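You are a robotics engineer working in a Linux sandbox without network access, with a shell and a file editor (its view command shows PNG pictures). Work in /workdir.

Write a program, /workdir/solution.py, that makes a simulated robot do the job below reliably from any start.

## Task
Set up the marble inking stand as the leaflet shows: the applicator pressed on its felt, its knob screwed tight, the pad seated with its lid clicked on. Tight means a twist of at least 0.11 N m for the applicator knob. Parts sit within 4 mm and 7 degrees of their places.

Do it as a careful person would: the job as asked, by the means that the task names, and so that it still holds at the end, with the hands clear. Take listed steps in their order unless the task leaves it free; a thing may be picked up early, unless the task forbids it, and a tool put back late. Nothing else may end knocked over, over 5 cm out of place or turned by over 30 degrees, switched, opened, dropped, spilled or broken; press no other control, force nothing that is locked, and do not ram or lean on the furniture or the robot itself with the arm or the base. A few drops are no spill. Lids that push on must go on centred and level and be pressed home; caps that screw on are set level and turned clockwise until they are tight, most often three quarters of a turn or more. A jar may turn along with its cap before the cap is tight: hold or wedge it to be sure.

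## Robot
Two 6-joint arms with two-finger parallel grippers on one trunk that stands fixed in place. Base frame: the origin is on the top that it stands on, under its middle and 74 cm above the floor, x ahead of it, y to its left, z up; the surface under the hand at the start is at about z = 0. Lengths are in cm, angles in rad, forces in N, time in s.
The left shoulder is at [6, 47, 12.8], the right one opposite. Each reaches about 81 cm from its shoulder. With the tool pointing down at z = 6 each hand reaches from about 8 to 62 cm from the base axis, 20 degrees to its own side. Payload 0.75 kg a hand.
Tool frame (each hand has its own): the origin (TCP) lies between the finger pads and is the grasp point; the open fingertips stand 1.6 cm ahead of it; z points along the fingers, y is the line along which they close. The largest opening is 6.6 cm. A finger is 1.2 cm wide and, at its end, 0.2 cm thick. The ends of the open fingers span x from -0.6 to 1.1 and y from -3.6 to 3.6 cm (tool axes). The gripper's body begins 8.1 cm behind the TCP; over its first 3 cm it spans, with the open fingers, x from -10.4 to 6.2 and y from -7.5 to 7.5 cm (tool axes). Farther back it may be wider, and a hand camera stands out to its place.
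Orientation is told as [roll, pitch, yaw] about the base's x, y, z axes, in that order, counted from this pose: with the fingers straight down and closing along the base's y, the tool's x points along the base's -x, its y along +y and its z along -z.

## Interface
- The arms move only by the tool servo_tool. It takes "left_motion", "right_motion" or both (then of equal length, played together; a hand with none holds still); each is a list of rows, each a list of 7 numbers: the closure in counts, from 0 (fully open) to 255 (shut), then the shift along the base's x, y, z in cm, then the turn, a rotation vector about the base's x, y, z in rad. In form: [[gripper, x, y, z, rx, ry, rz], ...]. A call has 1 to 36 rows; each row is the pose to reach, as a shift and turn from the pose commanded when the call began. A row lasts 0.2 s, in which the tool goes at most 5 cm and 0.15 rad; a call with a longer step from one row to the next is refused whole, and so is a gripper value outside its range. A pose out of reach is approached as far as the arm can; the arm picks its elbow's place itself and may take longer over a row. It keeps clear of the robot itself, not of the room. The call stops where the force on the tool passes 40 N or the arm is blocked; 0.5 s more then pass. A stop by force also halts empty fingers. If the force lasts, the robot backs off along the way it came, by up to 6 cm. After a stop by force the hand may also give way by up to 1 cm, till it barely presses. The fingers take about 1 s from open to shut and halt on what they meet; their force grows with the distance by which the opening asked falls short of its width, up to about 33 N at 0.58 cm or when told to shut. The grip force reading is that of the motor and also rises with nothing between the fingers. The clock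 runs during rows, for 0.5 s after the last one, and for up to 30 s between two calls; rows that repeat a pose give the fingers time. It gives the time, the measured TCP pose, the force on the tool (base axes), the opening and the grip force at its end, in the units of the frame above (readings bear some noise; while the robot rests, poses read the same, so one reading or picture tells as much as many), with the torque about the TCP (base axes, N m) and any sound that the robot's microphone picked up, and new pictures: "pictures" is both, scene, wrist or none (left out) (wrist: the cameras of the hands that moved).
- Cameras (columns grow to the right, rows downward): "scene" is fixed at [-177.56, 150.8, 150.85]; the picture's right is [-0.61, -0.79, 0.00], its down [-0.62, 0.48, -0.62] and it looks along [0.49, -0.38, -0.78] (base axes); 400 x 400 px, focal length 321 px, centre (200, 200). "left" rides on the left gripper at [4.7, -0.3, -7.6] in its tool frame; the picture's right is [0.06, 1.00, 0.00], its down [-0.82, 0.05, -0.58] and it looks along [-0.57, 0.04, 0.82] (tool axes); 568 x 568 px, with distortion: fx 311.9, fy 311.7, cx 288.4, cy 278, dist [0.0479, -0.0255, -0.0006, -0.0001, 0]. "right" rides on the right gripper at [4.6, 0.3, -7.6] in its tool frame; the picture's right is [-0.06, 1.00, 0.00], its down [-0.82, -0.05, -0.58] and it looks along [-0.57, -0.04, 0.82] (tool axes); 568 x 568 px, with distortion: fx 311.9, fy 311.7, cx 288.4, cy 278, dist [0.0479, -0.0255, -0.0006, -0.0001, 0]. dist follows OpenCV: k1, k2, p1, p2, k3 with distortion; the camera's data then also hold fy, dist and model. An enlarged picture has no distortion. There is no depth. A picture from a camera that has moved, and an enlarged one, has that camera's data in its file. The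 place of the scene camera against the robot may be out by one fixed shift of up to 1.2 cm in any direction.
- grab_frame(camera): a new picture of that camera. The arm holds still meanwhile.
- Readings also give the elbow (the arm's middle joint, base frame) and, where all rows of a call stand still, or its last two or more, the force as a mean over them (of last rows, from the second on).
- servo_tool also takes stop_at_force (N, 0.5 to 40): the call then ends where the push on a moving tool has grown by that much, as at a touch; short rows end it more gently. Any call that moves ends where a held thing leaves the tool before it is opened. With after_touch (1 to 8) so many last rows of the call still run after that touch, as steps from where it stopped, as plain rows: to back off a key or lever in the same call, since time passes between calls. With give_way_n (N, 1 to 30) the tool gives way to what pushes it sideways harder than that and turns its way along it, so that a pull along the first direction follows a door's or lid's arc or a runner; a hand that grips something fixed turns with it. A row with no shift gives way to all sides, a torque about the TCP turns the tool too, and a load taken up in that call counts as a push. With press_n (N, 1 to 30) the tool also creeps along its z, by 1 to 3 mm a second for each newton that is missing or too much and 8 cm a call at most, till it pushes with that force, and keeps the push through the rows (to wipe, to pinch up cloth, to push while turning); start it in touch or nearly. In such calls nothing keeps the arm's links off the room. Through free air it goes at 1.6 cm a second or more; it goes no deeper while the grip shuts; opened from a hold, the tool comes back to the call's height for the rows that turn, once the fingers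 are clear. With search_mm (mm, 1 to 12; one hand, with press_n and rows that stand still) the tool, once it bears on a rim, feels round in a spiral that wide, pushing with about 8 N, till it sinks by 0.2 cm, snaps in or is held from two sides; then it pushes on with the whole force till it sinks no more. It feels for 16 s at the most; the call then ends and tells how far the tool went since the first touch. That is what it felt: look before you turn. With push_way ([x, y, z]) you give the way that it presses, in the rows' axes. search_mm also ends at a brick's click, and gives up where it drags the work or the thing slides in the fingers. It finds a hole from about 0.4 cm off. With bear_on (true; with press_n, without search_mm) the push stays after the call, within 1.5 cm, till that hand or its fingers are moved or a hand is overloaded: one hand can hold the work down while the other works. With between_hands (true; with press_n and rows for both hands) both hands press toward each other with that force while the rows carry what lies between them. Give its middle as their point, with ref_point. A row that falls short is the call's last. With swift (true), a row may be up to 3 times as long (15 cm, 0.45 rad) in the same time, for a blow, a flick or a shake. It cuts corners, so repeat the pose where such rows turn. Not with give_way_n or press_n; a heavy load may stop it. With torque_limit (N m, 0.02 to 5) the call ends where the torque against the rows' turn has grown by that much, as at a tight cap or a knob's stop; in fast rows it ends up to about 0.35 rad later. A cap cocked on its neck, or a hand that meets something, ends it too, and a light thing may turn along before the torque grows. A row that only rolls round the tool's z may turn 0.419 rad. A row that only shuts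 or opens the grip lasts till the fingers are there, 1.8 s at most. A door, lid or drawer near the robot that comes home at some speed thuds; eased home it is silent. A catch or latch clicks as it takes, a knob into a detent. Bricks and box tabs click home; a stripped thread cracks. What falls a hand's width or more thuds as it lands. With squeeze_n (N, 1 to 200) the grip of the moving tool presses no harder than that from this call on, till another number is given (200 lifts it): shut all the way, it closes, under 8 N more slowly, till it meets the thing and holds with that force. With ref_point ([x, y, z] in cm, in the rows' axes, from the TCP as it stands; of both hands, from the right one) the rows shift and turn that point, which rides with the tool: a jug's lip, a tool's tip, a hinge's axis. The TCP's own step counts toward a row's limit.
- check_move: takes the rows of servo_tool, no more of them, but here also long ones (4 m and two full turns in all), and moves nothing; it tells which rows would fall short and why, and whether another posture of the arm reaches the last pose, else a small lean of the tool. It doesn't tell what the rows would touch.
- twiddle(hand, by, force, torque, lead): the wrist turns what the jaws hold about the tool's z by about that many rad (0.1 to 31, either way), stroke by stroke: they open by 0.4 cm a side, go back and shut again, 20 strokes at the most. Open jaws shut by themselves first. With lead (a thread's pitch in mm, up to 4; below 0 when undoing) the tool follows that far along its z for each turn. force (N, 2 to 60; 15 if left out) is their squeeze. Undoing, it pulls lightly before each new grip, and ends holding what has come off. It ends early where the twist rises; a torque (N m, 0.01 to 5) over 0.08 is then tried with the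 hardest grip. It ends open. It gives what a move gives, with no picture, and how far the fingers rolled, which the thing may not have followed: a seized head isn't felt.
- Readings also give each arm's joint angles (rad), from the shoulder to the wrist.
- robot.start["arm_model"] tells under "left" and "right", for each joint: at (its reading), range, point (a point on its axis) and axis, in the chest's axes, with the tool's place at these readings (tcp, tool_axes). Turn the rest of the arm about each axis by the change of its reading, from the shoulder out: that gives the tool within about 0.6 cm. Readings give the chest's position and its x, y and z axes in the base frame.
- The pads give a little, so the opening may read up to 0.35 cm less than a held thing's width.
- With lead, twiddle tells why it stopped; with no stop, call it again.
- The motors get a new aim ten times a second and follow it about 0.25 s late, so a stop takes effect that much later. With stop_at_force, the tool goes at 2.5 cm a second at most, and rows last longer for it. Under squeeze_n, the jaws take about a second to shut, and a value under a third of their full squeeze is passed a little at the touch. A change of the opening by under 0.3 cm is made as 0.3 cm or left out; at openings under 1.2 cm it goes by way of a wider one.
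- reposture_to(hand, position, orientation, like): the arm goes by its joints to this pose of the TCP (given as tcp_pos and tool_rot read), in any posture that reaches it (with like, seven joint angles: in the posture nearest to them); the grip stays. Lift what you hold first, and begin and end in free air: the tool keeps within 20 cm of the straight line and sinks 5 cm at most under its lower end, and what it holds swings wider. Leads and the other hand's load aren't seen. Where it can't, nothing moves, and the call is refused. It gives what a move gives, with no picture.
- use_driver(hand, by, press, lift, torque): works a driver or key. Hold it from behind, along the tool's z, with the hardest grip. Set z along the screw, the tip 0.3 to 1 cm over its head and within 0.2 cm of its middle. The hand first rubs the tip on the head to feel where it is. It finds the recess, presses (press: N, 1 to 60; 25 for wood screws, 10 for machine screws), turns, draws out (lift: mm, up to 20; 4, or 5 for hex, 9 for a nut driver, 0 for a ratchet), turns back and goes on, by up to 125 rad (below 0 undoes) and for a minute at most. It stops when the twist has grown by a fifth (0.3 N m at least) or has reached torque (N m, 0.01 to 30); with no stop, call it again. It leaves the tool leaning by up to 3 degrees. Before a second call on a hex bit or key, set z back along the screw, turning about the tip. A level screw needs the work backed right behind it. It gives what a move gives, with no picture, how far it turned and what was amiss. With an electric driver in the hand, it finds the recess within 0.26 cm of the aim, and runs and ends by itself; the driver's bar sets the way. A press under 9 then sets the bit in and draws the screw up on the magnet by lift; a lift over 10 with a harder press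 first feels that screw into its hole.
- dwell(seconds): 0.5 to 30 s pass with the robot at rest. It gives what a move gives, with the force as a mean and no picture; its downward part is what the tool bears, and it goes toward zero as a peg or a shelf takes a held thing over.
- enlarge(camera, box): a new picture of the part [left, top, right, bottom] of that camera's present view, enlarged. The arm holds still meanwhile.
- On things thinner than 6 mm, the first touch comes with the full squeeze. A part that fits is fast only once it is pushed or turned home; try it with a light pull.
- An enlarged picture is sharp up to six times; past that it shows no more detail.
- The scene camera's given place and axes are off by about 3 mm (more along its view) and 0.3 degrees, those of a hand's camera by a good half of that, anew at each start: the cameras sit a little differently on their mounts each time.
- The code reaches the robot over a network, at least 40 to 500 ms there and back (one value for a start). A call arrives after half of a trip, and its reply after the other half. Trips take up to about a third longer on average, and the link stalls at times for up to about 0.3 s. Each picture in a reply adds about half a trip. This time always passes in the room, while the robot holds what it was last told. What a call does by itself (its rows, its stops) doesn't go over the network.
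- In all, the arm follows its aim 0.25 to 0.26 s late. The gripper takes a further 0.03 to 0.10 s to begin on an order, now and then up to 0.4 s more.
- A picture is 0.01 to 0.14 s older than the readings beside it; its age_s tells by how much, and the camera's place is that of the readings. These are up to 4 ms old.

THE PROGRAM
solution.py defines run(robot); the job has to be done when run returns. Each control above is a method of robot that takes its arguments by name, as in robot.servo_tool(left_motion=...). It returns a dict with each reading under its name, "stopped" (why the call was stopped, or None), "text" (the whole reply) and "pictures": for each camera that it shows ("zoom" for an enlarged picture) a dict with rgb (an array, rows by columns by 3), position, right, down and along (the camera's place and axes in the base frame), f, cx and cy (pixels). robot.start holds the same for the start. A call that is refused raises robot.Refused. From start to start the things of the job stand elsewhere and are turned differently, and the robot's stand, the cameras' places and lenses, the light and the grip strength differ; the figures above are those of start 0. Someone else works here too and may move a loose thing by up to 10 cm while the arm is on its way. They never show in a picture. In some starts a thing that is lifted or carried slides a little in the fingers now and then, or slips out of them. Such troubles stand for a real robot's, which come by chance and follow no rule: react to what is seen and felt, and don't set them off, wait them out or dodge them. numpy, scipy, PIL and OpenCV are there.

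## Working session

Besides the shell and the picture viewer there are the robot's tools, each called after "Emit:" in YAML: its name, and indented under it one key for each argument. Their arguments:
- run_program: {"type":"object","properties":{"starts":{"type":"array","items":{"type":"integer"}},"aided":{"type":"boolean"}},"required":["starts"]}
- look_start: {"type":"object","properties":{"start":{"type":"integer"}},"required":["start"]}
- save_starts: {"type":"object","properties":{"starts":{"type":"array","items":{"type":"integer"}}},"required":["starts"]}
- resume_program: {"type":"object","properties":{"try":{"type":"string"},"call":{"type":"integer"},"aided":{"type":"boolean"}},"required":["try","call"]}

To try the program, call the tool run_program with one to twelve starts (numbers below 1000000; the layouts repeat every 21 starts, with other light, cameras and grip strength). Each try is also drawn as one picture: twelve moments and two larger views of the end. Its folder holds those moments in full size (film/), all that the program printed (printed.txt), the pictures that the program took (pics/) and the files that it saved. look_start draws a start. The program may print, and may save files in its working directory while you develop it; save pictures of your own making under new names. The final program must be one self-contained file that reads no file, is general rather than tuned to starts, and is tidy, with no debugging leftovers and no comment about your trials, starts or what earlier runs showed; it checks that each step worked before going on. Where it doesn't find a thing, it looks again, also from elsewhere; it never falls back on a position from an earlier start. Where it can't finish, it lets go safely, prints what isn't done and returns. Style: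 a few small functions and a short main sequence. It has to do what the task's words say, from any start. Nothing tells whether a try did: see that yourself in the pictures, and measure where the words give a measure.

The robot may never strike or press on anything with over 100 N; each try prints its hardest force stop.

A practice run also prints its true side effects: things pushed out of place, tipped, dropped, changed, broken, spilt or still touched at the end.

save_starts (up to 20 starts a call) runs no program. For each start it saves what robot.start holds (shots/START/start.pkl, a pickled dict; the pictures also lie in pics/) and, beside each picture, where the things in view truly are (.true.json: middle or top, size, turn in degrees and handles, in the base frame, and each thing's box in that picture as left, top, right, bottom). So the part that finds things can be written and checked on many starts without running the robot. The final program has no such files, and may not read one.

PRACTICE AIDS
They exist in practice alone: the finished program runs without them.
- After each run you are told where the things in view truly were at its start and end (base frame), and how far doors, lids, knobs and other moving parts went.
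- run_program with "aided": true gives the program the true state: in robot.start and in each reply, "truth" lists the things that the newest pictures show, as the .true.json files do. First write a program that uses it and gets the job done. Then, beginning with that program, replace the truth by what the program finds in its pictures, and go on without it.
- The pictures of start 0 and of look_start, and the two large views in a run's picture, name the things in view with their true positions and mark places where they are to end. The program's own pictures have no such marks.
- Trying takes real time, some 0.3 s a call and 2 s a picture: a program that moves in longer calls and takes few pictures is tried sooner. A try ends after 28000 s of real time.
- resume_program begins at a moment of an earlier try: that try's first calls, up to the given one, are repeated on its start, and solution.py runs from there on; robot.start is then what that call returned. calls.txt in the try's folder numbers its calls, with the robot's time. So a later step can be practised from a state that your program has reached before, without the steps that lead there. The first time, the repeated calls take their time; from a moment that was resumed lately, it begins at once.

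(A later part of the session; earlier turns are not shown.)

```bash
cd /workdir; cat src/30_vision.py
```

```text
# ---------------------------------------------------------------- seeing

def camera_pose(shot):
    pose = shift(*shot["position"])
    pose[:3, :3] = Rotation.from_matrix(np.array([shot["right"], shot["down"], shot["along"]]).T).as_matrix()
    return pose


class Picture:
    """An undistorted hand picture, the poses of its tool and camera, and the pixels that the fingers hide."""

    def __init__(self, shot, tool, camera, width, table):
        self.lens = np.array([[shot["f"], 0, shot["cx"]], [0, shot.get("fy", shot["f"]), shot["cy"]], [0, 0, 1]])
        size = shot["rgb"].shape[1::-1]
        maps = cv2.initUndistortRectifyMap(self.lens, np.array(shot.get("dist", [0.0] * 5)), None, self.lens,
                                           size, cv2.CV_32FC1)
        self.rgb = cv2.remap(shot["rgb"], *maps, cv2.INTER_CUBIC, borderMode=cv2.BORDER_REPLICATE)
        self.smooth = cv2.GaussianBlur(self.rgb.astype(np.float32), (0, 0), 0.7) + 20
        self.log = np.log(self.smooth)
        self.tool, self.camera = tool, camera
        self.border = (np.minimum(*maps) < 2) | (maps[0] > size[0] - 3) | (maps[1] > size[1] - 3)
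        self.hidden = self.border | self.mask([self.finger_outline(width, side) for side in (-1, 1)], 4)
        warm = self.log[~self.hidden & (self.log[..., 0] - self.log[..., 2] > 0.3)]
        self.table = np.median(warm, axis=0) if table is None else table

    def pixels(self, points):
        seen = (points - self.camera[:3, 3]) @ self.camera[:3, :3] @ self.lens.T
        return seen[..., :2] / np.maximum(seen[..., 2:], 0.3)

    def finger_outline(self, width, side):
        near, far, outer, inner = self.pixels(place(self.tool, finger(width, side)))
        return np.array([outer, near, far, far + 9 * (inner - far), outer + [side * 900, 900], outer + [side * 900, -20]])

    def mask(self, polygons, margin):
        mask = np.zeros(self.rgb.shape[:2], np.uint8)
        for polygon in polygons:
            cv2.fillPoly(mask, [np.round(polygon).astype(np.int32)], 1)
        return cv2.dilate(mask, np.ones((2 * margin + 1,) * 2, np.uint8)) > 0

    def hull(self, points):
        return cv2.convexHull(self.pixels(points).astype(np.float32))[:, 0]

    def covered(self, things, margin=4):
        return self.mask([self.hull(place(pose, piece)) for shape, pose in things for piece in shape.pieces], margin)


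def lookup(image, pixels, outside=0):
    pixels = pixels.astype(np.float32)
    flat = pixels.reshape(len(pixels), -1, 2)
    values = cv2.remap(image, flat[..., 0], flat[..., 1], cv2.INTER_LINEAR, borderValue=(outside,) * 3)
    return values.reshape(pixels.shape[:-1] + image.shape[2:])


def outline(picture, shape, pose):
    """Points (own frame) along a shape's outline and marks, with outward pixel normals and tones."""
    hulls = [picture.hull(place(pose, piece)) for piece in shape.pieces]
    found = []
    for index, (cloud, tone) in enumerate([(piece, shape.tone) for piece in shape.pieces] + shape.marks):
        pixels = picture.pixels(place(pose, cloud))
        ring = cv2.convexHull(pixels.astype(np.float32), returnPoints=False)[:, 0]
        sides = pixels[np.roll(ring, -1)] - pixels[ring]
        lengths = np.linalg.norm(sides, axis=1)
        ends = np.cumsum(lengths)
        along = np.arange(1, ends[-1], max(2.5, ends[-1] / 110))
        k = np.searchsorted(ends, along)
        back = ((ends[k] - along) / lengths[k])[:, None]
        points = cloud[ring[k]] * back + cloud[np.roll(ring, -1)[k]] * (1 - back)
        normals = sides[k][:, ::-1] * [1, -1] / lengths[k, None]
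        keep = np.ones(len(points), bool)
        for other, hull in enumerate(hulls):
            if other != index < len(hulls):
                probes = picture.pixels(place(pose, points)) + normals
                keep &= [cv2.pointPolygonTest(hull, tuple(p), False) < 0 for p in probes]
        found.append((points[keep], normals[keep], np.tile(tone, (keep.sum(), 1))))
    return [np.vstack(column) for column in zip(*found)]


def edge_profiles(picture, pixels, normals, tones, hidden, reach):
    """How sharply the tone falls outward, at each half pixel within reach of the expected edge."""
    steps = np.arange(-reach - 1, reach + 1.1, 0.5)
    lines = pixels[:, None] + steps[:, None] * normals[:, None]
    beside = normals[:, None, ::-1] * [1, -1]
    level = sum(lookup(picture.smooth, lines + k * beside, outside=20) for k in (-2, -1, 0, 1, 2))
    fall = (level[:, :-4] - level[:, 4:]) / maximum_filter1d(level, 17, axis=1)[:, 2:-2] @ tones[:, :, None]
    blind = lookup(hidden, lines, outside=1) > 0
    return np.maximum(fall[..., 0], 0) * ~(blind[:, :-4] | blind[:, 4:]), ~blind[:, 2:-2]


def search(profiles, slopes, centre, spread):
    """The pose step, drawn about centre, that puts the outline on the strongest edges."""
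    random = np.random.default_rng(0)
    rows, middle = np.arange(len(profiles)), profiles.shape[1] // 2
    profiles = profiles / (profiles.max(axis=1, keepdims=True) + 0.08)
    mean, scatter = np.zeros(6), np.diag(spread ** 2)
    for blur in middle / 14 * 0.68 ** np.arange(7):
        soft = cv2.dilate(profiles, np.ones((1, 2 * round(blur) + 1), np.uint8))
        soft = np.pad(cv2.GaussianBlur(soft, (0, 0), blur + 0.5, sigmaY=0.01), ((0, 0), (1, 1)))
        steps = random.multivariate_normal(mean, scatter, 1500)
        columns = np.clip(np.round(2 * steps @ slopes.T).astype(int) + middle + 1, 0, 2 * middle + 2)
        score = soft[rows, columns].mean(axis=1) - 0.004 * (((steps - centre) / spread) ** 2).sum(axis=1)
        best = steps[np.argsort(score)[-40:]]
        mean, scatter = best.mean(axis=0), 1.5 * np.cov(best.T)
    return best[-1]


def nearest_edges(profiles):
    """Distance to each profile's main peak, favouring near ones, and that peak's height."""
    steps = (np.arange(profiles.shape[1]) - profiles.shape[1] // 2) / 2
    k = 1 + np.argmax((profiles * np.exp(-0.5 * (steps / (0.8 * steps[-1])) ** 2))[:, 1:-1], axis=1)
    low, top, high = (profiles[np.arange(len(k)), k + d] for d in (-1, 0, 1))
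    return steps[k] + np.clip(0.25 * (low - high) / np.minimum(low - 2 * top + high, -1e-6), -1, 1), top


@dataclass
class Fit:
    pose: np.ndarray
    support: float = 0.0
    shown: float = 0.0


def fit(picture, shape, guess, spread, behind=()):
    """Fit a shape's pose to the picture's edges; spread is the guess's uncertainty in the shape's own axes."""
    spread = np.array(spread, float)
    hidden = (picture.hidden | picture.covered(behind)).astype(np.float32)
    pose = guess
    for wide, reach in ((1, 40), (0.4, 14), (0, 4), (0, 3), (0, 3), (0, 3)):
        points, normals, tones = outline(picture, shape, pose)
        pixels = picture.pixels(place(pose, points))
        slopes = np.stack([((picture.pixels(place(pose @ offset(1e-4 * axis), points)) - pixels) * normals).sum(axis=1)
                           for axis in np.eye(6)], axis=1) / 1e-4
        pull = as_step(between(pose, guess))
        if wide:
            reach = int(np.clip(3 * wide * np.linalg.norm(slopes * spread, axis=1).mean(), 5, reach))
        profiles, clear = edge_profiles(picture, pixels, normals, tones, hidden, reach)
        shown = clear[:, 2 * reach - 3:2 * reach + 4].all(axis=1)
        if shown.sum() < 15:
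            return Fit(guess)
        if wide:
            pose = pose @ offset(search(profiles[shown], slopes[shown], pull, spread))
            continue
        misses, heights = nearest_edges(profiles)
        step = np.zeros(6)
        for _ in range(5):
            weights = shown * np.minimum(heights / 0.1, 1) ** 2 / (1 + ((misses - slopes @ step) / 0.7) ** 2) ** 2
            step = np.linalg.solve(slopes.T * weights @ slopes + np.diag(spread ** -2),
                                   slopes.T @ (weights * misses) + pull / spread ** 2)
        pose = pose @ offset(step)
    return Fit(pose, ((np.abs(misses) < 1.2) & (heights > 0.05))[shown].mean(), shown.mean())


CELL, TURNS = 0.35, 36


def plan_edges(shape):
    """Points on the rectangles that a shape shows from above: x, y, outward direction (in steps) and tone."""
    rectangles = [(shape.size[0] + 0.2, shape.size[1] + 0.2, 0, shape.tone)]
    rectangles += [(*np.ptp(cloud, axis=0)[:2], cloud[:, 0].mean(), tone) for cloud, tone in shape.marks if tone != STEEL]
    for length, width, x, tone in rectangles:
        for quarter, (out, across) in enumerate([(length, width), (width, length)] * 2):
            for along in np.linspace(-0.4, 0.4, max(3, round(across / 1.1))):
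                point = complex(out / 2, along * across) * 1j ** quarter + x
                yield point, quarter * TURNS // 4, tone


def spot(picture, shape, grid, allowed):
    """Score and flat pose of the best match of a shape's rectangles on a level grid of points."""
    pixels = picture.pixels(grid)
    view = lookup(cv2.GaussianBlur(picture.log, (0, 0), 0.6), pixels) - picture.table
    blind = cv2.dilate(lookup(picture.hidden.astype(np.float32), pixels, 1), np.ones((5, 5), np.uint8)) > 0
    edges, margin = list(plan_edges(shape)), 32
    directions = np.exp(2j * np.pi * np.arange(TURNS) / TURNS)
    falls = {}
    for tone in {tone for _, _, tone in edges}:
        level = view @ np.float32(tone)
        dx, dy = np.gradient(cv2.GaussianBlur(np.maximum(level, 0) if tone == shape.tone else level, (0, 0), 1))
        steep = np.hypot(dx, dy) + 1e-6
        for k, way in enumerate(directions):
            fall = np.maximum(-(dx * way.real + dy * way.imag) / steep, 0) ** 3 * steep / (steep + 0.025) * ~blind
            fall = cv2.dilate(fall.astype(np.float32), np.ones((3, 3), np.uint8))
            falls[tone, k] = np.pad(np.where(blind, 0.3, fall), margin)
    scores = np.zeros((TURNS, *blind.shape), np.float32)
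    for (k, way), (point, outward, tone) in product(enumerate(directions), edges):
        i, j = margin + round((point * way).real / CELL), margin + round((point * way).imag / CELL)
        scores[k] += falls[tone, (k + outward) % TURNS][i:i + blind.shape[0], j:j + blind.shape[1]] / len(edges)
    scores = gaussian_filter(scores, (0.7, 1, 1), mode="wrap") * allowed
    k, i, j = np.unravel_index(scores.argmax(), scores.shape)
    return float(scores[k, i, j]), shift(*grid[i, j]) @ turn(z=2 * math.pi * k / TURNS)


def level_grid(middle, reach):
    xs, ys = (np.arange(m - r, m + r, CELL) for m, r in zip(middle, reach))
    return np.stack(np.meshgrid(xs, ys, [middle[2]], indexing="ij"), axis=-1)[:, :, 0]


def fills(picture, shape, pose):
    """Whether the inside of a fitted outline has the shape's own tone."""
    core = np.vstack(shape.pieces)
    core = (core + core.mean(axis=0)) / 2
    inside = picture.mask([picture.hull(place(pose, core))], 0) & ~picture.hidden
    return shape is LID or inside.any() and np.median((picture.log[inside] - picture.table) @ shape.tone) > 0.05


def find(picture, shape, near, reach, avoid=()):
    """The best fit of a shape within reach of a point, away from the points to avoid."""
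    spread = (0.5, 0.5, 1.0, 0.07, 0.07, 0.1) if shape in (STAND, FELT) else (0.5, 0.5, 1.0, 0.2, 0.2, 0.1)
    starts = [np.eye(4), HALF_TURN] if shape is LID else [np.eye(4)]
    if shape is KNOB:
        spread = (1.0, 0.5, 0.5, 0.15, 0.15, 1e-3)
        starts = [ON_ITS_SIDE, HALF_TURN @ ON_ITS_SIDE, np.eye(4)]
    fits = []
    for height in (0.3, 1.8, 3.3):
        grid = level_grid((*near[:2], height), (reach + shape.size[0] / 2 + 1,) * 2)
        allowed = np.linalg.norm(grid[..., :2] - near[:2], axis=-1) < reach
        for point in avoid:
            allowed &= np.linalg.norm(grid[..., :2] - point[:2], axis=-1) > 3.5
        score, flat = spot(picture, shape, grid, allowed)
        top = shape.size[2] * (1 if shape in (STAND, LID) else 0.5)
        fits += [fit(picture, shape, flat @ shift(z=-top) @ start, spread) for start in starts if score > 0.4]
    return best_fit([seen for seen in fits if fills(picture, shape, seen.pose)])


def best_fit(fits):
    return max(fits, key=lambda seen: seen.support * seen.shown, default=Fit(np.eye(4)))


def refit(picture, shape, guess, spread, behind=()):
    """Fit about a guess; if that is poor, also about guesses moved across the view."""
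    fits = [fit(picture, shape, guess, spread, behind)]
    if fits[0].support < 0.75:
        steps = [picture.camera[:3, :2] @ step for step in product((-1.5, 0, 1.5), repeat=2) if any(step)]
        fits += [fit(picture, shape, shift(*step) @ guess, np.maximum(spread, (0.5, 0.5, 0.5, 0, 0, 0)), behind)
                 for step in steps]
    return best_fit(fits)
```

```bash
cd /workdir; cat src/40_arm.py
```

```text
# ---------------------------------------------------------------- the arms

LEFT, RIGHT = 1, -1
UPPER_ARM, FOREARM, WRIST, CRANK = 30.59, 30.0, 20.0, 0.1974
JOINT_RANGE = np.array([[-3.05, -1.815, 0.035, -3.05, 0.15, -3.05], [3.05, 1.22, 3.107, 3.05, 2.2, 3.05]])
HAND_BODY = np.array([[-8, 0, -12.5, 3.2], [4.7, 0, -7.8, 1.6], [0, 6, -9.5, 2.2], [0, -6, -9.5, 2.2],
                      [0, 0, -15, 4.5], [0, 0, -22, 4.5]])
FINGERTIP, WIDEST = shift(0.42, 0, 1.58), 6.6
CLEAR_HEIGHT, SWOOP = 13.5, 4.5


def shoulder(side):
    return np.array([6.0, 47.0 * side, 12.8])


def tool_pose(side, joints):
    """Forward kinematics; joints are swing, shoulder, elbow, and the wrist's roll, bend and roll."""
    swing, lift, elbow, roll, bend, spin = joints
    return (shift(*shoulder(side)) @ turn(z=swing) @ turn(y=lift + CRANK) @ shift(z=UPPER_ARM) @ turn(y=elbow - CRANK)
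            @ shift(z=FOREARM) @ turn(z=roll) @ turn(y=bend) @ turn(z=spin) @ shift(z=WRIST))


def joints_for(side, pose):
    x, y, z = place(pose, [0, 0, -WRIST]) - shoulder(side)
    span = np.clip(math.hypot(x, y, z), 5, UPPER_ARM + FOREARM - 1e-3)
    slope, swing = math.atan2(math.hypot(x, y), z), math.atan2(y, x)
    upper = slope - math.acos((UPPER_ARM ** 2 + span ** 2 - FOREARM ** 2) / (2 * UPPER_ARM * span))
    fore = slope + math.acos((FOREARM ** 2 + span ** 2 - UPPER_ARM ** 2) / (2 * FOREARM * span))
    wrist = Rotation.from_matrix(between(turn(z=swing) @ turn(y=fore), pose)[:3, :3]).as_euler("ZYZ")
    return np.array([swing, upper - CRANK, fore - upper + CRANK, *wrist])


def clearance(side, pose):
    """Room to spare in cm from the joints' ends, the table, the robot's trunk and shoulder, and the room's sides."""
    joints = joints_for(side, pose)
    body, radii = place(pose, HAND_BODY[:, :3]), HAND_BODY[:, 3]
    elbow_y = shoulder(side)[1] + UPPER_ARM * math.sin(joints[1] + CRANK) * math.sin(joints[0])
    spare = [30 * min((joints - JOINT_RANGE[0]).min(), (JOINT_RANGE[1] - joints).min()), 15 * (joints[2] - 0.5),
             56 - abs(elbow_y), (body[:, 2] - radii).min() - 1]
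    for x, y, top, radius in [(0, 0, 200, 5), (6, 47 * side, 6, 10), (6, 47 * side, 24, 6)]:
        sideways, above = np.hypot(body[:, 0] - x, body[:, 1] - y) - radius, body[:, 2] - top
        spare.append((np.hypot(np.maximum(sideways, 0), np.maximum(above, 0)) - radii).min())
    return min(spare)


def joint_path(side, start, end):
    a, b = joints_for(side, start), joints_for(side, end)
    count = math.ceil(max(np.abs(b - a).sum() / 0.13, np.abs(b - a)[:3].sum() / 0.07, 1))
    return [tool_pose(side, joints) for joints in np.linspace(a, b, count + 1)[1:]]


def straight_path(start, end, step):
    move = end[:3, 3] - start[:3, 3]
    twist = as_step(between(start, end))[3:]
    count = math.ceil(max(np.linalg.norm(move) / step, np.linalg.norm(twist) / 0.12, 1))
    return [shift(*move * part) @ start @ turn(*twist * part) for part in np.linspace(0, 1, count + 1)[1:]]


class Trouble(Exception):
    """A step went wrong and has to be tried again."""


class Lost(Trouble):
    """A thing is not where it was last seen."""


class Hand:
    """One arm with its gripper and camera. Its poses are those that the arm reads, good only near each other."""

    def __init__(self, robot, side):
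        self.robot, self.side, self.name = robot, side, "left" if side == LEFT else "right"
        self.reading, self.closure, self.sounds = robot.start, 0, ""
        self.aim, self.rest = self.pose, shift(24, 30 * side, 22) @ DOWN
        self.mount = self.nominal_mount = between(self.pose, camera_pose(robot.start["pictures"][self.name]))
        self.table = self.stand = self.load = self.held = None

    @property
    def pose(self):
        pose = shift(*self.reading[self.name + "_tcp_pos"])
        pose[:3, :3] = Rotation.from_euler("xyz", self.reading[self.name + "_tool_rot"]).as_matrix()
        return pose @ DOWN

    @property
    def width(self):
        return self.reading[self.name + "_gripper_width"]

    @property
    def push(self):
        return self.reading[self.name + "_wrist_force"][2]

    @property
    def twist(self):
        return -self.pose[:3, 2] @ self.reading[self.name + "_moment"]

    def follow(self, poses, **options):
        """Command the poses row by row. A stop is trouble, unless it was asked for by a torque limit."""
        for first in range(0, len(poses), 36):
            batch = poses[first:first + 36]
            rows = [[self.closure, *(pose[:3, 3] - self.aim[:3, 3]).tolist(),
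                     *Rotation.from_matrix(pose[:3, :3] @ self.aim[:3, :3].T).as_rotvec().tolist()] for pose in batch]
            self.reading = self.robot.servo_tool(**{self.name + "_motion": rows}, pictures="none", **options)
            self.sounds += str(self.reading.get("heard") or "")
            self.aim = self.pose if self.reading["stopped"] else batch[-1]
            if self.reading["stopped"] and "torque_limit" in options:
                return
            if self.reading["stopped"]:
                raise Trouble(f"the {self.name} arm was stopped: {self.reading['stopped']}")

    def move(self, *poses, step=1.5):
        self.follow([row for a, b in zip((self.aim, *poses), poses) for row in straight_path(a, b, step)] + [poses[-1]])

    def travel(self, pose, height=CLEAR_HEIGHT):
        """Swing to a pose at a safe height, by way of the rest pose if the direct way is tight."""
        start, end = (shift(z=max(0, height - tool[2, 3])) @ tool for tool in (self.aim, pose))
        rest = joints_for(self.side, self.rest)[:5]
        detour = [start, *(tool_pose(self.side, [*rest, joints_for(self.side, tool)[5]]) for tool in (start, end)), end]
        ways = [[row for a, b in zip(stops, stops[1:]) for row in joint_path(self.side, a, b)]
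                for stops in ([start, end], detour)]
        way = max(ways, key=lambda rows: min(1, *(clearance(self.side, row) for row in rows)))
        self.follow(straight_path(self.aim, start, 2) + [shift(z=max(0, height - row[2, 3])) @ row for row in way]
                    + straight_path(end, pose, 2) + [pose])

    def swoop(self, pose, back=UP, trust=0.7):
        """Come to a pose from well back, so that the joints' friction holds them the same way each time.

        What the tool then misses by is taken off later commands, as far as it is trusted (not after a touch).
        """
        start = shift(*SWOOP * back) @ pose
        self.follow(straight_path(self.aim, start, 1.5) + [start] + straight_path(start, pose, 0.6) + [pose])
        self.aim = self.aim @ offset(trust * as_step(between(self.aim, self.pose)))

    def grip(self, width, **options):
        self.closure = round(255 * (1 - min(width / WIDEST, 1)))
        self.follow([self.aim] * 3, **options)

    def holds(self, shape):
        return self.closure == 255 and -0.5 < self.width - shape.size[1] < 0.6

    def release(self):
        """Ease off any push, open the fingers and draw them back."""
        for _ in range(6):
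            if self.push < 2:
                break
            self.move(shift(z=0.3) @ self.aim)
        self.load = None
        self.grip(self.width + 1.5, squeeze_n=200)
        self.move(self.aim @ shift(z=-7), step=1.0)
        self.grip(WIDEST)

    def look(self):
        shot = self.robot.grab_frame(camera=self.name)["pictures"][self.name]
        tool = camera_pose(shot) @ np.linalg.inv(self.nominal_mount)
        return Picture(shot, tool, tool @ self.mount, self.width, self.table)

    def calibrate(self):
        """Learn the table's colour, and from the open fingers where the camera really sits."""
        picture = self.look()
        picture.hidden = picture.border
        fingers = Shape("fingers", DARK, (), [finger(self.width, side) for side in (-1, 1)])
        seen = fit(picture, fingers, picture.tool, (0.2, 0.2, 0.2, 0.002, 0.002, 0.002))
        self.mount, self.table = between(seen.pose, picture.camera), picture.table
```

```bash
cd /workdir; cat src/50_job.py
```

```text
# ---------------------------------------------------------------- finding things

SURVEY_VIEWS, SURVEY_HEIGHT = [(27, 25), (10, 25)], 32


class Bench:
    """The two hands, where each thing was last seen, and the parts that sit in the stand (in its frame)."""

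    def __init__(self, robot):
        self.hands = [Hand(robot, LEFT), Hand(robot, RIGHT)]
        self.known, self.seated = {}, {}
        self.troubles, self.random = 0, np.random.default_rng(0)

    def on_stand(self, stand):
        return [(shape, stand @ pose) for shape, pose in self.seated.items() if shape is not FELT]

    def choose(self, options, merit):
        """The best of the options; after trouble also near-best ones, so that a retry differs."""
        return max(options, key=lambda option: merit(option) + 0.3 * min(self.troubles, 3) * self.random.random())


def survey(bench):
    """Look over the whole table with both hands and note roughly where the loose things lie."""
    pictures = []
    for hand in bench.hands:
        for x, y in SURVEY_VIEWS + min(bench.troubles, 1) * bench.random.uniform(-4, 3, (2, 2)):
            hand.travel(shift(x, y * hand.side, SURVEY_HEIGHT) @ turn(y=0.2) @ DOWN)
            if hand.table is None:
                hand.calibrate()
            pictures.append(hand.look())
        hand.travel(hand.rest)
    grid = level_grid((12, 0, 1.7), (28, 52))
    allowed = (np.hypot(grid[..., 0], grid[..., 1]) > 8) & (np.hypot(grid[..., 0] - 6, abs(grid[..., 1]) - 47) > 10.5)
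    for shape in (STAND, LID, PAD, BLOCK, FELT, KNOB):
        if shape not in bench.seated:
            score, flat = max((spot(picture, shape, grid, allowed) for picture in pictures), key=lambda found: found[0])
            bench.known[shape] = shift(z=-1.5) @ flat
            allowed &= (abs(place(np.linalg.inv(flat), grid)[..., :2]) > np.array(shape.size[:2]) / 2 + 1.2).any(axis=-1)


def reach_ahead(tool):
    return (place(tool, HAND_BODY[:, :3])[:, 0] + HAND_BODY[:, 3]).max()


def comfort(hand, *tools):
    """How well tool poses suit the arm: room to spare first, then a hand that stays near and little wrist roll."""
    room = min(clearance(hand.side, tool) for tool in tools)
    ahead = max(reach_ahead(tool) for tool in tools)
    return 2 * min(room, 2) - 0.2 * max(0, ahead - 30) - 0.1 * abs(joints_for(hand.side, tools[0])[5])


def middle(shape, pose):
    return place(pose, [0, 0, KNOB_MIDDLE if shape is KNOB else 0])


def doubt(shape, cm):
    """The spread of a pose that is known to about so many cm."""
    return np.array([1, 1, 1, 0.2, 0.2, 1e-3 if shape is KNOB else 0.15]) * cm


def look_over(bench, hand, point, headings, height):
    views = [shift(*point[:2], 1) @ turn(z=angle) @ turn(roll, pitch) @ DOWN @ shift(1.5, 0, -height)
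             for angle, pitch, roll in product(headings, (0, 0.3, -0.3), (0, 0.3, -0.3))]
    hand.travel(bench.choose(views, lambda view: comfort(hand, view) - 3 * lean(view @ DOWN)))
    return hand.look()


def study_stand(bench, hand):
    """Find the stand from right above it, as this hand reads it."""
    pose = bench.known[STAND]
    for _ in range(3):
        picture = look_over(bench, hand, pose[:3, 3], heading(pose) + np.array([0.5, -0.5]) * math.pi, 14)
        guesses = [pose, find(picture, STAND, pose[:3, 3], 12).pose]
        seen = best_fit(fit(picture, STAND, guess @ flip, (0.5, 0.5, 0.5, 0.05, 0.05, 0.05), bench.on_stand(guess @ flip))
                        for guess in guesses for flip in (np.eye(4), HALF_TURN))
        if seen.support < 0.7:
            break
        pose = hand.stand = bench.known[STAND] = seen.pose
        if np.linalg.norm(between(picture.tool, pose)[:2, 3] - [-1.5, 0]) < 3:
            return
    raise Lost("the stand is not to be seen")


def track_stand(bench, hand, picture, cm=0.3):
    """Renew the stand's pose from a picture that shows part of it."""
    behind = bench.on_stand(hand.stand) + ([(hand.load, picture.tool @ hand.held)] if hand.load else [])
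    seen = refit(picture, STAND, hand.stand, np.array([1, 1, 1, 0.04, 0.04, 0.06]) * cm, behind)
    if seen.support < 0.6:
        raise Trouble("the stand is not where it was")
    hand.stand = bench.known[STAND] = seen.pose


def locate(bench, hand, shape):
    """Find a part from right above it: where it was last seen, round about there, or else on the stand."""
    pose = bench.known[shape]
    pockets = place(hand.stand, [[SMALL_POCKET, 0, 0], [LARGE_POCKET, 0, 0]])
    elsewhere = [hand.stand]
    for _ in range(5):
        point = middle(shape, pose)
        headings = np.arange(8) * math.pi / 4 if shape is KNOB else heading(pose) + np.array([0, math.pi])
        picture = look_over(bench, hand, point, headings, 12)
        avoid = [pocket for pocket in pockets if np.linalg.norm((pocket - middle(shape, bench.known[shape]))[:2]) > 3]
        seen = find(picture, shape, point, 4, avoid)
        if seen.support < 0.75:
            seen = best_fit([seen, find(picture, shape, point, 13, avoid)])
        if seen.support > 0.55:
            pose = bench.known[shape] = seen.pose
            if seen.shown > 0.85 and np.linalg.norm((middle(shape, pose) - point)[:2]) < 2.5:
                return pose
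        elif elsewhere:
            pose = elsewhere.pop()
        else:
            break
    raise Lost(f"the {shape.name} is not to be found")


# ---------------------------------------------------------------- taking

@dataclass
class Handling:
    """How a part is held and put in; lengths in cm."""
    seat: np.ndarray    # its place in the stand's frame
    tips: float         # height of the fingertips over its underside
    rim: float          # height over the seat at which it can first catch on something
    play: float         # how closely it has to be lined up
    aside: tuple        # step (tool axes) that shows it against a plain background
    squeeze: float = 200
    press: tuple = ()


HANDLING = {
    FELT: Handling(shift(SMALL_POCKET, 0, POCKET_FLOOR), -0.15, 0.7, 0.08, (0, 8), squeeze=4),
    BLOCK: Handling(shift(SMALL_POCKET, 0, POCKET_FLOOR + 0.3), 0.8, 0.4, 0.055, (0.8, 0), press=(22,)),
    KNOB: Handling(shift(SMALL_POCKET, 0, POCKET_FLOOR + 0.3 + BLOCK_TOP), 1.65, 0.3, 0.06, (0, 5)),
    PAD: Handling(shift(LARGE_POCKET, 0, POCKET_FLOOR), 0.85, 0.65, 0.055, (1.0, 0)),
    LID: Handling(shift(LARGE_POCKET, 0, POCKET_FLOOR + PAD_SHOULDER), 0.45, 0.65, 0.06, (1.2, 0), press=(18, 28)),
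}


def flat_grasps(shape):
    """Tool poses in a flat part's frame."""
    return [turn(z=flip) @ shift(-0.4, 0, HANDLING[shape].tips) @ turn(y=pitch) @ DOWN @ np.linalg.inv(FINGERTIP)
            for pitch, flip in product((0, 0.15, -0.15, 0.3, -0.3, 0.45, -0.45), (0, math.pi))]


def side_grasps(slants, flips=(0,)):
    """Tool poses on the head of a lying knob; the tool leans toward the knob's top by a slant."""
    return [shift(z=KNOB_HEAD) @ turn(z=roll) @ turn(y=slant - math.pi / 2) @ turn(z=flip) @ DOWN @ shift(z=0.75)
            @ np.linalg.inv(FINGERTIP) for slant, flip, roll in product(slants, flips, (0, 0.25, -0.25))]


def top_grasp(spin=0.0):
    return shift(z=HANDLING[KNOB].tips + FINGERTIP[2, 3]) @ turn(z=spin) @ DOWN


def grasp_merit(hand, tool):
    return comfort(hand, tool, tool @ shift(z=-7)) - 3 * lean(tool @ DOWN)


def take(bench, hand, shape, pose, grasps):
    """Close in on a part while watching it, grip it and lift it."""
    grasp = bench.choose(grasps, lambda option: grasp_merit(hand, pose @ option))
    hand.travel(pose @ grasp @ shift(z=-7 - SWOOP))
    for back, cm in ((7, 0.7), (3.5, 0.4), (0, 0.2), (0, 0.2), (0, 0.2)):
        if back == 3.5:
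            hand.grip(shape.size[1] + 2)
        hand.swoop(pose @ grasp @ shift(z=-back), -(pose @ grasp)[:3, 2])
        picture = hand.look()
        seen = refit(picture, shape, pose, doubt(shape, cm))
        if seen.support < 0.45 or not fills(picture, shape, seen.pose):
            raise Trouble(f"the {shape.name} has moved")
        pose = bench.known[shape] = seen.pose
        if np.abs(between(pose @ grasp, picture.tool)[:3, 3]).max() < 0.15:
            break
    hand.grip(0, squeeze_n=HANDLING[shape].squeeze)
    if not hand.holds(shape):
        raise Trouble(f"the fingers missed the {shape.name}")
    hand.load, hand.held, hand.sounds = shape, between(picture.tool, pose), ""
    hand.move(shift(z=5) @ hand.aim)
    check_hold(hand, 0.3)


def check_hold(hand, cm):
    """See how the part now sits in the fingers."""
    shape, picture = hand.load, hand.look()
    seen = fit(picture, shape, picture.tool @ hand.held, doubt(shape, cm))
    if seen.support < 0.65:
        seen = best_fit([seen, fit(picture, shape, picture.tool @ hand.held, doubt(shape, 0.8))])
    if seen.support < 0.45 or not hand.holds(shape):
        raise Trouble(f"the {shape.name} has slipped in the fingers")
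    hand.held = between(picture.tool, seen.pose)


# ---------------------------------------------------------------- placing

HOVER = 0.25


def tool_at(hand, goal):
    """The tool pose that brings the held part to a pose in the stand's frame."""
    return hand.stand @ goal @ np.linalg.inv(hand.held)


def carry(bench, hand, tool):
    hand.travel(tool, CLEAR_HEIGHT - 1 if KNOB in bench.seated else CLEAR_HEIGHT - 4)


def miss_of(bench, hand, goal, cm=0.3):
    """Look at the stand and tell by how much the held part misses a pose in its frame."""
    picture = hand.look()
    track_stand(bench, hand, picture, cm)
    return as_step(between(hand.stand @ goal, picture.tool @ hand.held))


def line_up(bench, hand, seat):
    """Let the held part hover just over its seat, closely enough in line to go in."""
    shape, how = hand.load, HANDLING[hand.load]
    extra = 1.5
    for attempt in range(12):
        hover = shift(z=how.rim + HOVER + extra) @ seat
        above = shift(z=SWOOP - extra) @ tool_at(hand, hover)
        hand.move(above, above @ shift(*how.aside))
        check_hold(hand, 0.15)
        hand.swoop(tool_at(hand, hover), hand.stand[:3, 2])
        miss = miss_of(bench, hand, hover, 0.5 if extra else 0.3)
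        sideways = abs(miss[:2]) + (shape is not KNOB) * abs(miss[5]) * np.array(shape.size[1::-1]) / 2
        if not extra and sideways.max() < how.play + 0.005 * attempt and abs(miss[2]) < HOVER:
            return
        extra = 0
    raise Trouble(f"the {shape.name} would not line up")


def insert(bench, hand, seat, depth):
    """Lower the held part into its seat, until it stands no higher than depth over it."""
    how = HANDLING[hand.load]
    carry(bench, hand, shift(z=SWOOP + 2) @ tool_at(hand, seat))
    for _ in range(6):
        line_up(bench, hand, seat)
        if hand.load is FELT:
            return
        hand.move(shift(*-(how.rim + HOVER + 0.2) * hand.stand[:3, 2]) @ hand.aim, step=0.4)
        if miss_of(bench, hand, seat)[2] < depth:
            return
    raise Trouble(f"the {hand.load.name} would not go in")


def press(hand, shape):
    """Press a part home: the block with a firm push, the lid until it clicks."""
    for force in HANDLING[shape].press:
        hand.follow([hand.aim] * 12, press_n=force)
        if "snap" in hand.sounds or "click" in hand.sounds if shape is LID else hand.push > 0.6 * force:
            return
    if HANDLING[shape].press:
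        raise Trouble(f"the {shape.name} did not go home")


def inspect(bench, hand, shape, seat):
    """See that a part that was let go sits in its seat."""
    bench.known[shape] = hand.stand @ seat
    picture = hand.look()
    seen = refit(picture, shape, hand.stand @ seat, doubt(shape, 0.2))
    bench.seated[shape] = seat
    try:
        track_stand(bench, hand, picture)
    finally:
        del bench.seated[shape]
    miss = as_step(between(hand.stand @ seat, seen.pose))
    if seen.support < 0.5 or np.linalg.norm([*miss[:2], max(miss[2], 0)]) > 0.38 or np.linalg.norm(miss[3:]) > 0.12:
        raise Trouble(f"the {shape.name} does not sit in its place")
    bench.seated[shape] = seat


def fit_flat(bench, hand, shape):
    """Felt, block, pad or lid: take it, put it in with the camera over the stand's near end, press, let go."""
    take(bench, hand, shape, locate(bench, hand, shape), flat_grasps(shape))

    def merit(option):
        tool = tool_at(hand, option)
        return comfort(hand, tool) + np.sign(option[0, 3] * between(hand.stand, tool)[0, 0])

    seat = max((HANDLING[shape].seat @ flip for flip in (np.eye(4), HALF_TURN)), key=merit)
    insert(bench, hand, seat, 0.25 if shape is not LID else 0.7)
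    press(hand, shape)
    hand.release()
    inspect(bench, hand, shape, seat)


# ---------------------------------------------------------------- the knob

SPINS = [turn(z=angle) for angle in np.arange(24) * math.pi / 12]
STEEP = (0.6, 0.7)
THREAD, PITCH = 0.65, 0.1
TIGHT, ROLL_FRICTION = 0.16, 0.04


def set_down(bench, hand, goal):
    """Put the held knob down at a pose in the stand's frame."""
    carry(bench, hand, shift(z=3) @ tool_at(hand, goal) @ shift(z=-9))
    for back, cm in ((9, 0.8), (4, 0.4), (0, 0.3)):
        check_hold(hand, 0.2)
        hand.swoop(shift(z=1.5) @ tool_at(hand, goal) @ shift(z=-back))
        miss_of(bench, hand, goal, cm)
    hand.swoop(tool_at(hand, shift(z=-0.1) @ goal), trust=0)
    hand.release()
    bench.known[KNOB] = hand.stand @ goal


def turn_knob_up(bench, hand, pose):
    """Stand the lying knob up in the empty large pocket; if it lies awkwardly, first lay it there a better way."""
    floor, block = HANDLING[PAD].seat, hand.stand @ HANDLING[BLOCK].seat
    if max(comfort(hand, pose @ grasp, pose @ grasp @ shift(z=-7)) for grasp in side_grasps(STEEP)) > 2:
        take(bench, hand, KNOB, pose, side_grasps(STEEP))
        goals = [floor @ spin for spin in SPINS]
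        merit = lambda goal: 0.1 * np.linalg.norm(between(block, tool_at(hand, goal) @ shift(z=-5))[:2, 3])
    else:
        take(bench, hand, KNOB, pose, side_grasps((0, 0.2, -0.2, -0.4), (0, math.pi)))
        goals = [floor @ spin @ ON_ITS_SIDE for spin in SPINS]
        merit = lambda goal: comfort(hand, hand.stand @ goal @ side_grasps(STEEP)[0])
    set_down(bench, hand, bench.choose(goals, lambda goal: comfort(hand, tool_at(hand, goal)) + merit(goal)))


def rolled(hand, tool, spin):
    """The tool pose with the wrist rolled to an angle."""
    return tool @ turn(z=spin - joints_for(hand.side, tool)[5])


def free_roll(hand, tool):
    """First and last angle of the longest stretch over which the wrist has room to roll."""
    spins = np.arange(-2.8, 2.85, 0.1)
    free = [clearance(hand.side, rolled(hand, tool, spin)) > 1 and reach_ahead(rolled(hand, tool, spin)) < 36
            for spin in spins]
    stretch = max((list(group) for ok, group in groupby(zip(spins, free), key=lambda pair: pair[1]) if ok), key=len)
    return stretch[0][0], stretch[-1][0]


def steady_twist(hand):
    readings = [hand.twist]
    for _ in range(4):
        hand.follow([hand.aim])
        readings.append(hand.twist)
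    return np.mean(readings)


def tighten(hand, friction):
    """Turn on in small steps until the twist is well over what counts as tight; tells whether it got there."""
    for _ in range(10):
        twist = steady_twist(hand) - friction
        if twist > TIGHT:
            break
        hand.follow([hand.aim @ turn(z=0.06)])
    return twist > 0.85 * TIGHT


def screw(hand, seat, height):
    """Turn the knob, which stands by height over its seat, stroke by stroke until it is tight."""
    first, last = free_roll(hand, hand.stand @ seat @ top_grasp())
    frictions, turned_by = [ROLL_FRICTION], 0
    while turned_by < 2 * math.pi * (THREAD / PITCH + 3):
        if not hand.holds(KNOB):
            down = max(0, height - PITCH * turned_by / (2 * math.pi))
            tool = rolled(hand, hand.stand @ shift(z=down) @ seat @ top_grasp(), first)
            hand.travel(shift(z=SWOOP) @ tool, 0)
            hand.swoop(tool, hand.stand[:3, 2])
            hand.grip(0)
            if not hand.holds(KNOB):
                raise Trouble("the fingers missed the knob")
        stroke = last - 0.6 - joints_for(hand.side, hand.aim)[5]
        hand.follow([shift(z=-0.2 * part) @ hand.aim @ turn(z=stroke * part)
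                     for part in np.linspace(0, 1, math.ceil(stroke / 0.14) + 1)[1:]], torque_limit=0.1)
        friction = np.median(frictions)
        if (hand.reading["stopped"] or hand.twist - friction > 0.08) and tighten(hand, friction):
            return
        frictions.append(hand.twist)
        turned_by += stroke
        hand.grip(KNOB.size[1] + 1.7)
    raise Trouble("the knob does not get tight")


def fit_knob(bench, hand, shape):
    """Stand the knob up, set it on the block's stud and screw it tight."""
    pose, seat = locate(bench, hand, shape), HANDLING[shape].seat
    for _ in range(3):
        if lean(pose) > 0.6:
            turn_knob_up(bench, hand, pose)
            pose = locate(bench, hand, shape)
    if lean(pose) > 0.6:
        raise Trouble("the knob does not stand up")
    away = between(hand.stand @ seat, pose)[:3, 3]
    if np.linalg.norm(away[:2]) > 1.5:
        take(bench, hand, shape, hand.stand @ seat @ shift(*away), [top_grasp(k * math.pi / 2) for k in range(4)])
        tool = tool_at(hand, seat)
        start = between(hand.stand, rolled(hand, tool, free_roll(hand, tool)[0]) @ hand.held)
        insert(bench, hand, seat @ shift(z=THREAD) @ turn(z=heading(start)), 0.16)
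        hand.load, bench.known[shape], away = None, hand.stand @ seat, THREAD * UP
    screw(hand, seat, away[2])
    hand.release()
    inspect(bench, hand, shape, seat)


# ---------------------------------------------------------------- the job

STEPS = [(FELT, fit_flat, "the felt laid in the small pocket"),
         (BLOCK, fit_flat, "the applicator pressed on its felt"),
         (KNOB, fit_knob, "the knob screwed tight"),
         (PAD, fit_flat, "the pad seated in the large pocket"),
         (LID, fit_flat, "the lid clicked on")]
ATTEMPTS = 7


def let_go(bench, hand):
    """After trouble: put back what the hand still holds, or note where it was lost, and draw the hand back."""
    if hand.load and hand.holds(hand.load):
        tool = bench.known[hand.load] @ np.linalg.inv(hand.held)
        carry(bench, hand, shift(z=SWOOP) @ tool)
        hand.swoop(tool, trust=0)
    elif hand.load:
        bench.known[hand.load] = shift(*hand.pose[:2, 3], 1) @ turn(z=heading(hand.pose))
    hand.release()


def persist(bench, shape, step):
    """Do one step with the nearer hand, trying again after trouble; tells whether it got done."""
    lost = not bench.known
    for bench.troubles in range(ATTEMPTS):
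        try:
            for hand in bench.hands:
                if hand.closure:
                    let_go(bench, hand)
            if lost:
                survey(bench)
            hand, other = bench.hands if bench.known[shape][1, 3] > 0 else bench.hands[::-1]
            if not np.allclose(other.aim, other.rest):
                other.travel(other.rest)
            if hand.stand is None or bench.troubles:
                study_stand(bench, hand)
            step(bench, hand, shape)
            return True
        except (Trouble, hand_refusal(bench)) as trouble:
            print(f"{shape.name}: {trouble}")
            lost = isinstance(trouble, Lost) or not bench.known
    return False


def hand_refusal(bench):
    return bench.hands[0].robot.Refused


def run(robot):
    bench, undone = Bench(robot), list(STEPS)
    while undone and persist(bench, *undone[0][:2]):
        undone.pop(0)
    for hand in bench.hands:
        with suppress(Trouble, robot.Refused):
            if hand.closure:
                let_go(bench, hand)
            hand.travel(hand.rest)
    print("Not done: " + ", ".join(text for *_, text in undone) if undone else "The inking stand is set up.")
```

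```bash
cd /workdir; cat dev/hooks.py dev/build.py dev/show.py
```

```text
# ---------------------------------------------------------------- DEV HOOKS
import pickle, traceback, builtins, time
np.set_printoptions(precision=2, suppress=True, linewidth=200)
LOG, EVENTS, OUT = [], [], open("out.txt", "w")
def say(*a): builtins.print(f"[{len(LOG)}]", *a, file=OUT, flush=True)
def print(*a): say("PRINT", *a); builtins.print(f"[{len(LOG)}]", *[str(x)[:150] for x in a])
class Spy:
    def __init__(s, robot): s.robot, s.start, s.Refused, s.n = robot, robot.start, robot.Refused, 0; s.last_truth = []
    def __getattr__(s, name):
        def call(**kw):
            r = getattr(s.robot, name)(**kw); s.n += 1
            if r.get('pictures') and 'truth' in r: s.last_truth = r['truth']
            LOG.append({"call": name, "n": s.n, "args": kw, **{k: v for k, v in r.items() if k != "pictures"}})
            if r.get('heard') or r.get('stopped'): say("  HEARD", r.get('heard'), "STOP", r.get('stopped'))
            return r
        return call
def _truth(hand, shape):
    for t in hand.robot.last_truth:
        if shape.name == t["name"].split()[-1]: return t
def _rel(hand, shape):
    t, s = _truth(hand, shape), _truth(hand, STAND)
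    if not t or not s: return None
    p = (turn(z=-math.radians(s['yaw']))[:3, :3] @ (np.array(t['centre']) - [*s['centre'][:2], 0]))
    p[2] -= t['size'][2] / 2
    return np.r_[(p - HANDLING[shape].seat[:3, 3]) * 10, (t['yaw'] - s['yaw'] + 90) % 180 - 90, t['tilt']]
MM = np.array([10, 10, 10, 57.3, 57.3, 57.3])
def f1(a): return None if a is None else np.round(a, 1)
_look = Hand.look
def _spy_look(self):
    p = _look(self); p.n = self.robot.n
    LOG[-1].update(pic=dict(jpg=cv2.imencode('.jpg', p.rgb, [cv2.IMWRITE_JPEG_QUALITY, 97, cv2.IMWRITE_JPEG_SAMPLING_FACTOR, cv2.IMWRITE_JPEG_SAMPLING_FACTOR_444])[1], lens=p.lens, tool=p.tool, camera=p.camera, table=p.table, width=self.width), fits=[], side=self.name,
                   by=traceback.extract_stack(limit=3)[1].name, load=self.load and self.load.name, held=self.held)
    p.entry = LOG[-1]; self.last_picture = p
    return p
Hand.look = _spy_look
def _log_fit(fn, label):
    def wrapped(picture, shape, guess, spread, *a, **k):
        f = fn(picture, shape, guess, spread, *a, **k)
        by = traceback.extract_stack(limit=2)[0].name
        if hasattr(picture, "entry") and shape.name != "fingers" and by not in ("refit", "find", "<listcomp>"):
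            picture.entry["fits"].append((shape.name, guess, spread, f.pose, f.support, f.shown, by, [(s.name, p) for s, p in a[0]] if a and label != 'find' else []))
            if by == "take": say("   take", shape.name, "moved", f1(as_step(between(guess, f.pose)) * MM), f"su {f.support:.2f}/{f.shown:.2f}", "at", f1(between(picture.tool, f.pose)[:3, 3] * 10))
            if by == "locate": say("  locate", shape.name, spread, f1(middle(shape, f.pose)), "lean", round(math.degrees(lean(f.pose))), f"su {f.support:.2f}/{f.shown:.2f}", [(t['centre'], t['tilt']) for t in picture.entry.get('truth', []) if t['name'].split()[-1] == shape.name])
        return f
    return wrapped
fit, refit, find = _log_fit(fit, 'fit'), _log_fit(refit, 'refit'), _log_fit(find, 'find')
def _last(hand, name):
    return max((f for f in hand.last_picture.entry['fits'] if f[0] == name), key=lambda f: f[4] * f[5], default=None)
def _wrap(name):
    def deco(after):
        fn = globals()[name]
        def wrapped(*a, **k):
            r = None
            try:
                r = fn(*a, **k); return r
            finally:
                try: after(r, *a, **k)
                except Exception as e: say("hook", name, repr(e))
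        globals()[name] = wrapped
    return deco
@_wrap('miss_of')
def _(r, bench, hand, goal, cm=0):
    s = _last(hand, 'stand'); shape = hand.load; by = traceback.extract_stack(limit=3)[0].name
    est = as_step(between(hand.stand @ HANDLING[shape].seat, hand.last_picture.tool @ hand.held)) * MM
    tr = _rel(hand, shape)
    EVENTS.append(dict(kind=by, n=len(LOG), shape=shape.name, est=est, truth=tr, tool=between(hand.stand, hand.last_picture.tool), support=s[4]))
    say("  ", by, f1(None if r is None else r * MM), f"st {s[4]:.2f}/{s[5]:.2f}", "est", f1(est[:3]), "true", f1(tr), "Fz", hand.push)
@_wrap('check_hold')
def _(r, hand, cm):
    s = _last(hand, hand.load.name); d = as_step(between(s[1], s[3])) * MM
    if cm > 0.25 or abs(d[:3]).max() > 1 or abs(d[3:]).max() > 2 or s[4] < 0.7: say("   hold", hand.load.name, f1(d), f"su {s[4]:.2f}/{s[5]:.2f}", "w", hand.width, "tips", f1(between(hand.held, FINGERTIP)[:3, 3] * 10))
@_wrap('study_stand')
def _(r, bench, hand):
    s = _last(hand, 'stand'); say("stand", hand.name, hand.stand is not None and f1(as_step(hand.stand)), s and f"{s[4]:.2f}/{s[5]:.2f}")
@_wrap('inspect')
def _(r, bench, hand, shape, seat):
    s = _last(hand, shape.name); est = as_step(between(hand.stand @ HANDLING[shape].seat @ (HALF_TURN if (hand.stand[:3,0] @ s[3][:3,0] < 0 and False) else np.eye(4)), s[3])) * MM
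    miss = as_step(between(hand.stand @ seat, s[3])) * MM
    EVENTS.append(dict(kind='inspect', n=len(LOG), shape=shape.name, est=est, truth=_rel(hand, shape), tool=between(hand.stand, hand.last_picture.tool), support=s[4]))
    say("INSPECT", shape.name, f1(est[:3]), f1(miss[3:]), f"su {s[4]:.2f}/{s[5]:.2f}", "true", f1(_rel(hand, shape)))
@_wrap('press')
def _(r, hand, shape):
    if HANDLING[shape].press: say("  press", hand.reading[hand.name + "_wrist_force"], hand.sounds)
@_wrap('steady_twist')
def _(r, hand): say("   twist", round(r, 3), "q7", round(joints_for(hand.side, hand.pose)[5], 2))
@_wrap('survey')
def _(r, bench): say("survey", {s.name: f1(p[:2, 3]).tolist() for s, p in bench.known.items()})
_follow = Hand.follow
def _spy_follow(self, poses, **options):
    room = min(clearance(self.side, p) for p in poses)
    if room < 0.3: say("   ROOM", round(room, 1), traceback.extract_stack(limit=4)[0].name, traceback.extract_stack(limit=4)[1].name)
    _follow(self, poses, **options)
    if 'torque_limit' in options: say("   stroke", len(poses), "Mz", round(self.twist, 2), "Fz", self.push, "w", self.width, "at", f1(between(self.stand @ HANDLING[KNOB].seat, self.pose)[:3, 3] * 10))
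Hand.follow = _spy_follow
_run = run
def run(robot):
    t0 = time.time()
    try:
        _run(Spy(robot))
    except Exception:
        say(traceback.format_exc()); builtins.print(traceback.format_exc()[-600:])
    finally:
        say("real time", round(time.time() - t0), "cpu", round(time.process_time()))
        pickle.dump(LOG, open("log.pkl", "wb")); pickle.dump(EVENTS, open("events.pkl", "wb"))
"""build.py [final | dev | path/to/experiment.py]"""
import sys, glob
mode = sys.argv[1] if len(sys.argv) > 1 else 'dev'
text = ''.join(open(f).read() for f in sorted(glob.glob('/workdir/src/*.py')))
if mode.endswith('.py'): text += '\n\n' + open(mode).read()
if mode != 'final': text += open('/workdir/dev/hooks.py').read()
compile(text, 'solution.py', 'exec')
open('/workdir/solution.py', 'w').write(text)
"""show.py RUN [n ...]: montage of logged pictures with the last fit of each shape drawn in"""
import sys; sys.path.insert(0,'/workdir/dev')
from dv import *
SH={s.name:s for s in NAMES.values()}
def P(e):
    d=e['pic']; p=Picture.__new__(Picture); p.rgb,p.lens,p.tool,p.camera,p.table=(d['rgb'] if 'rgb' in d else cv2.imdecode(d['jpg'],1)),d['lens'],d['tool'],d['camera'],d['table']
    p.smooth=cv2.GaussianBlur(p.rgb.astype(np.float32),(0,0),0.7)+20; p.log=np.log(p.smooth)
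    p.border=np.ones(p.rgb.shape[:2],bool); p.border[3:-3,3:-3]=False
    p.hidden=p.border|p.mask([p.finger_outline(d['width'],s) for s in (-1,1)],4); return p
def entries(run): return [e for e in load(run) if 'pic' in e]
def best(e):
    B={}
    for name,g,sp,pose,su,sh,by,*_ in e['fits']:
        if name not in B or su*sh>B[name][1]*B[name][2]: B[name]=(pose,su,sh)
    return B
if __name__=='__main__':
    E=entries(sys.argv[1]); a=sys.argv[2:]
    opt=dict(x.split('=') for x in a if '=' in x); ns=[x for x in a if '=' not in x]
    if not ns: print([(e['n'],''.join(k[0:2] for k in best(e))) for e in E]); sys.exit()
    want=[n for x in ns for n in (range(int(x.split('-')[0]),int(x.split('-')[1])+1) if '-' in x else [int(x)])]
    size=int(opt.get('size',430)); crop=tuple(map(float,opt['crop'].split(','))) if 'crop' in opt else (284,284,284)
    ims=[]
    for e in E:
        if e['n'] not in want: continue
        B=best(e) if 'raw' not in opt else {}
        ims.append(label(overlay(P(e),[(SH[k],v[0]) for k,v in B.items()],crop=crop,size=size),f"{e['n']} "+' '.join(f'{k} {v[1]:.2f}' for k,v in B.items())))
    mont(ims,'/tmp/m.png',int(opt.get('cols',1300//size)))
```

```bash
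cd /workdir; ls runs | tail -12; ls runs/021_start2; tail -5 runs/021_start2/calls.txt | cut -c1-200; ls -la --time-style=full-iso runs/021_start2/pics | awk '{print $7, $9}' | sed -n '4,400p' | awk 'NR%8==0' | head -50
```

```text
015_start3
016_start3
017_start3
018_start3
019_start3
020_start3
021_start0
021_start1
021_start2
021_start4
021_start5
021_start9
calls.txt
events.pkl
film
film.png
log.pkl
out.txt
pics
printed.txt
solution.py
393 903.6 s servo_tool
394 905.0 s servo_tool
395 905.3 s grab_frame
396 907.1 s servo_tool
397 913.3 s servo_tool
00:00:00.000000000 002_left.png
00:00:00.000000000 013_right.png
00:00:00.000000000 028_left.png
00:00:00.000000000 041_left.png
00:00:00.000000000 052_left.png
00:00:00.000000000 062_left.png
00:00:00.000000000 072_left.png
00:00:00.000000000 089_left.png
00:00:00.000000000 109_left.png
00:00:00.000000000 119_left.png
00:00:00.000000000 131_left.png
00:00:00.000000000 142_left.png
00:00:00.000000000 150_left.png
00:00:00.000000000 172_left.png
00:00:00.000000000 184_left.png
00:00:00.000000000 190_left.png
00:00:00.000000000 208_left.png
00:00:00.000000000 217_left.png
00:00:00.000000000 226_left.png
00:00:00.000000000 239_left.png
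00:00:00.000000000 250_left.png
00:00:00.000000000 261_left.png
00:00:00.000000000 269_left.png
00:00:00.000000000 363_left.png
00:00:00.000000000 376_right.png
00:00:00.000000000 386_right.png
00:00:00.000000000 397_right.png
00:00:00.000000000 408_right.png
00:00:00.000000000 419_right.png
00:00:00.000000000 429_right.png
```

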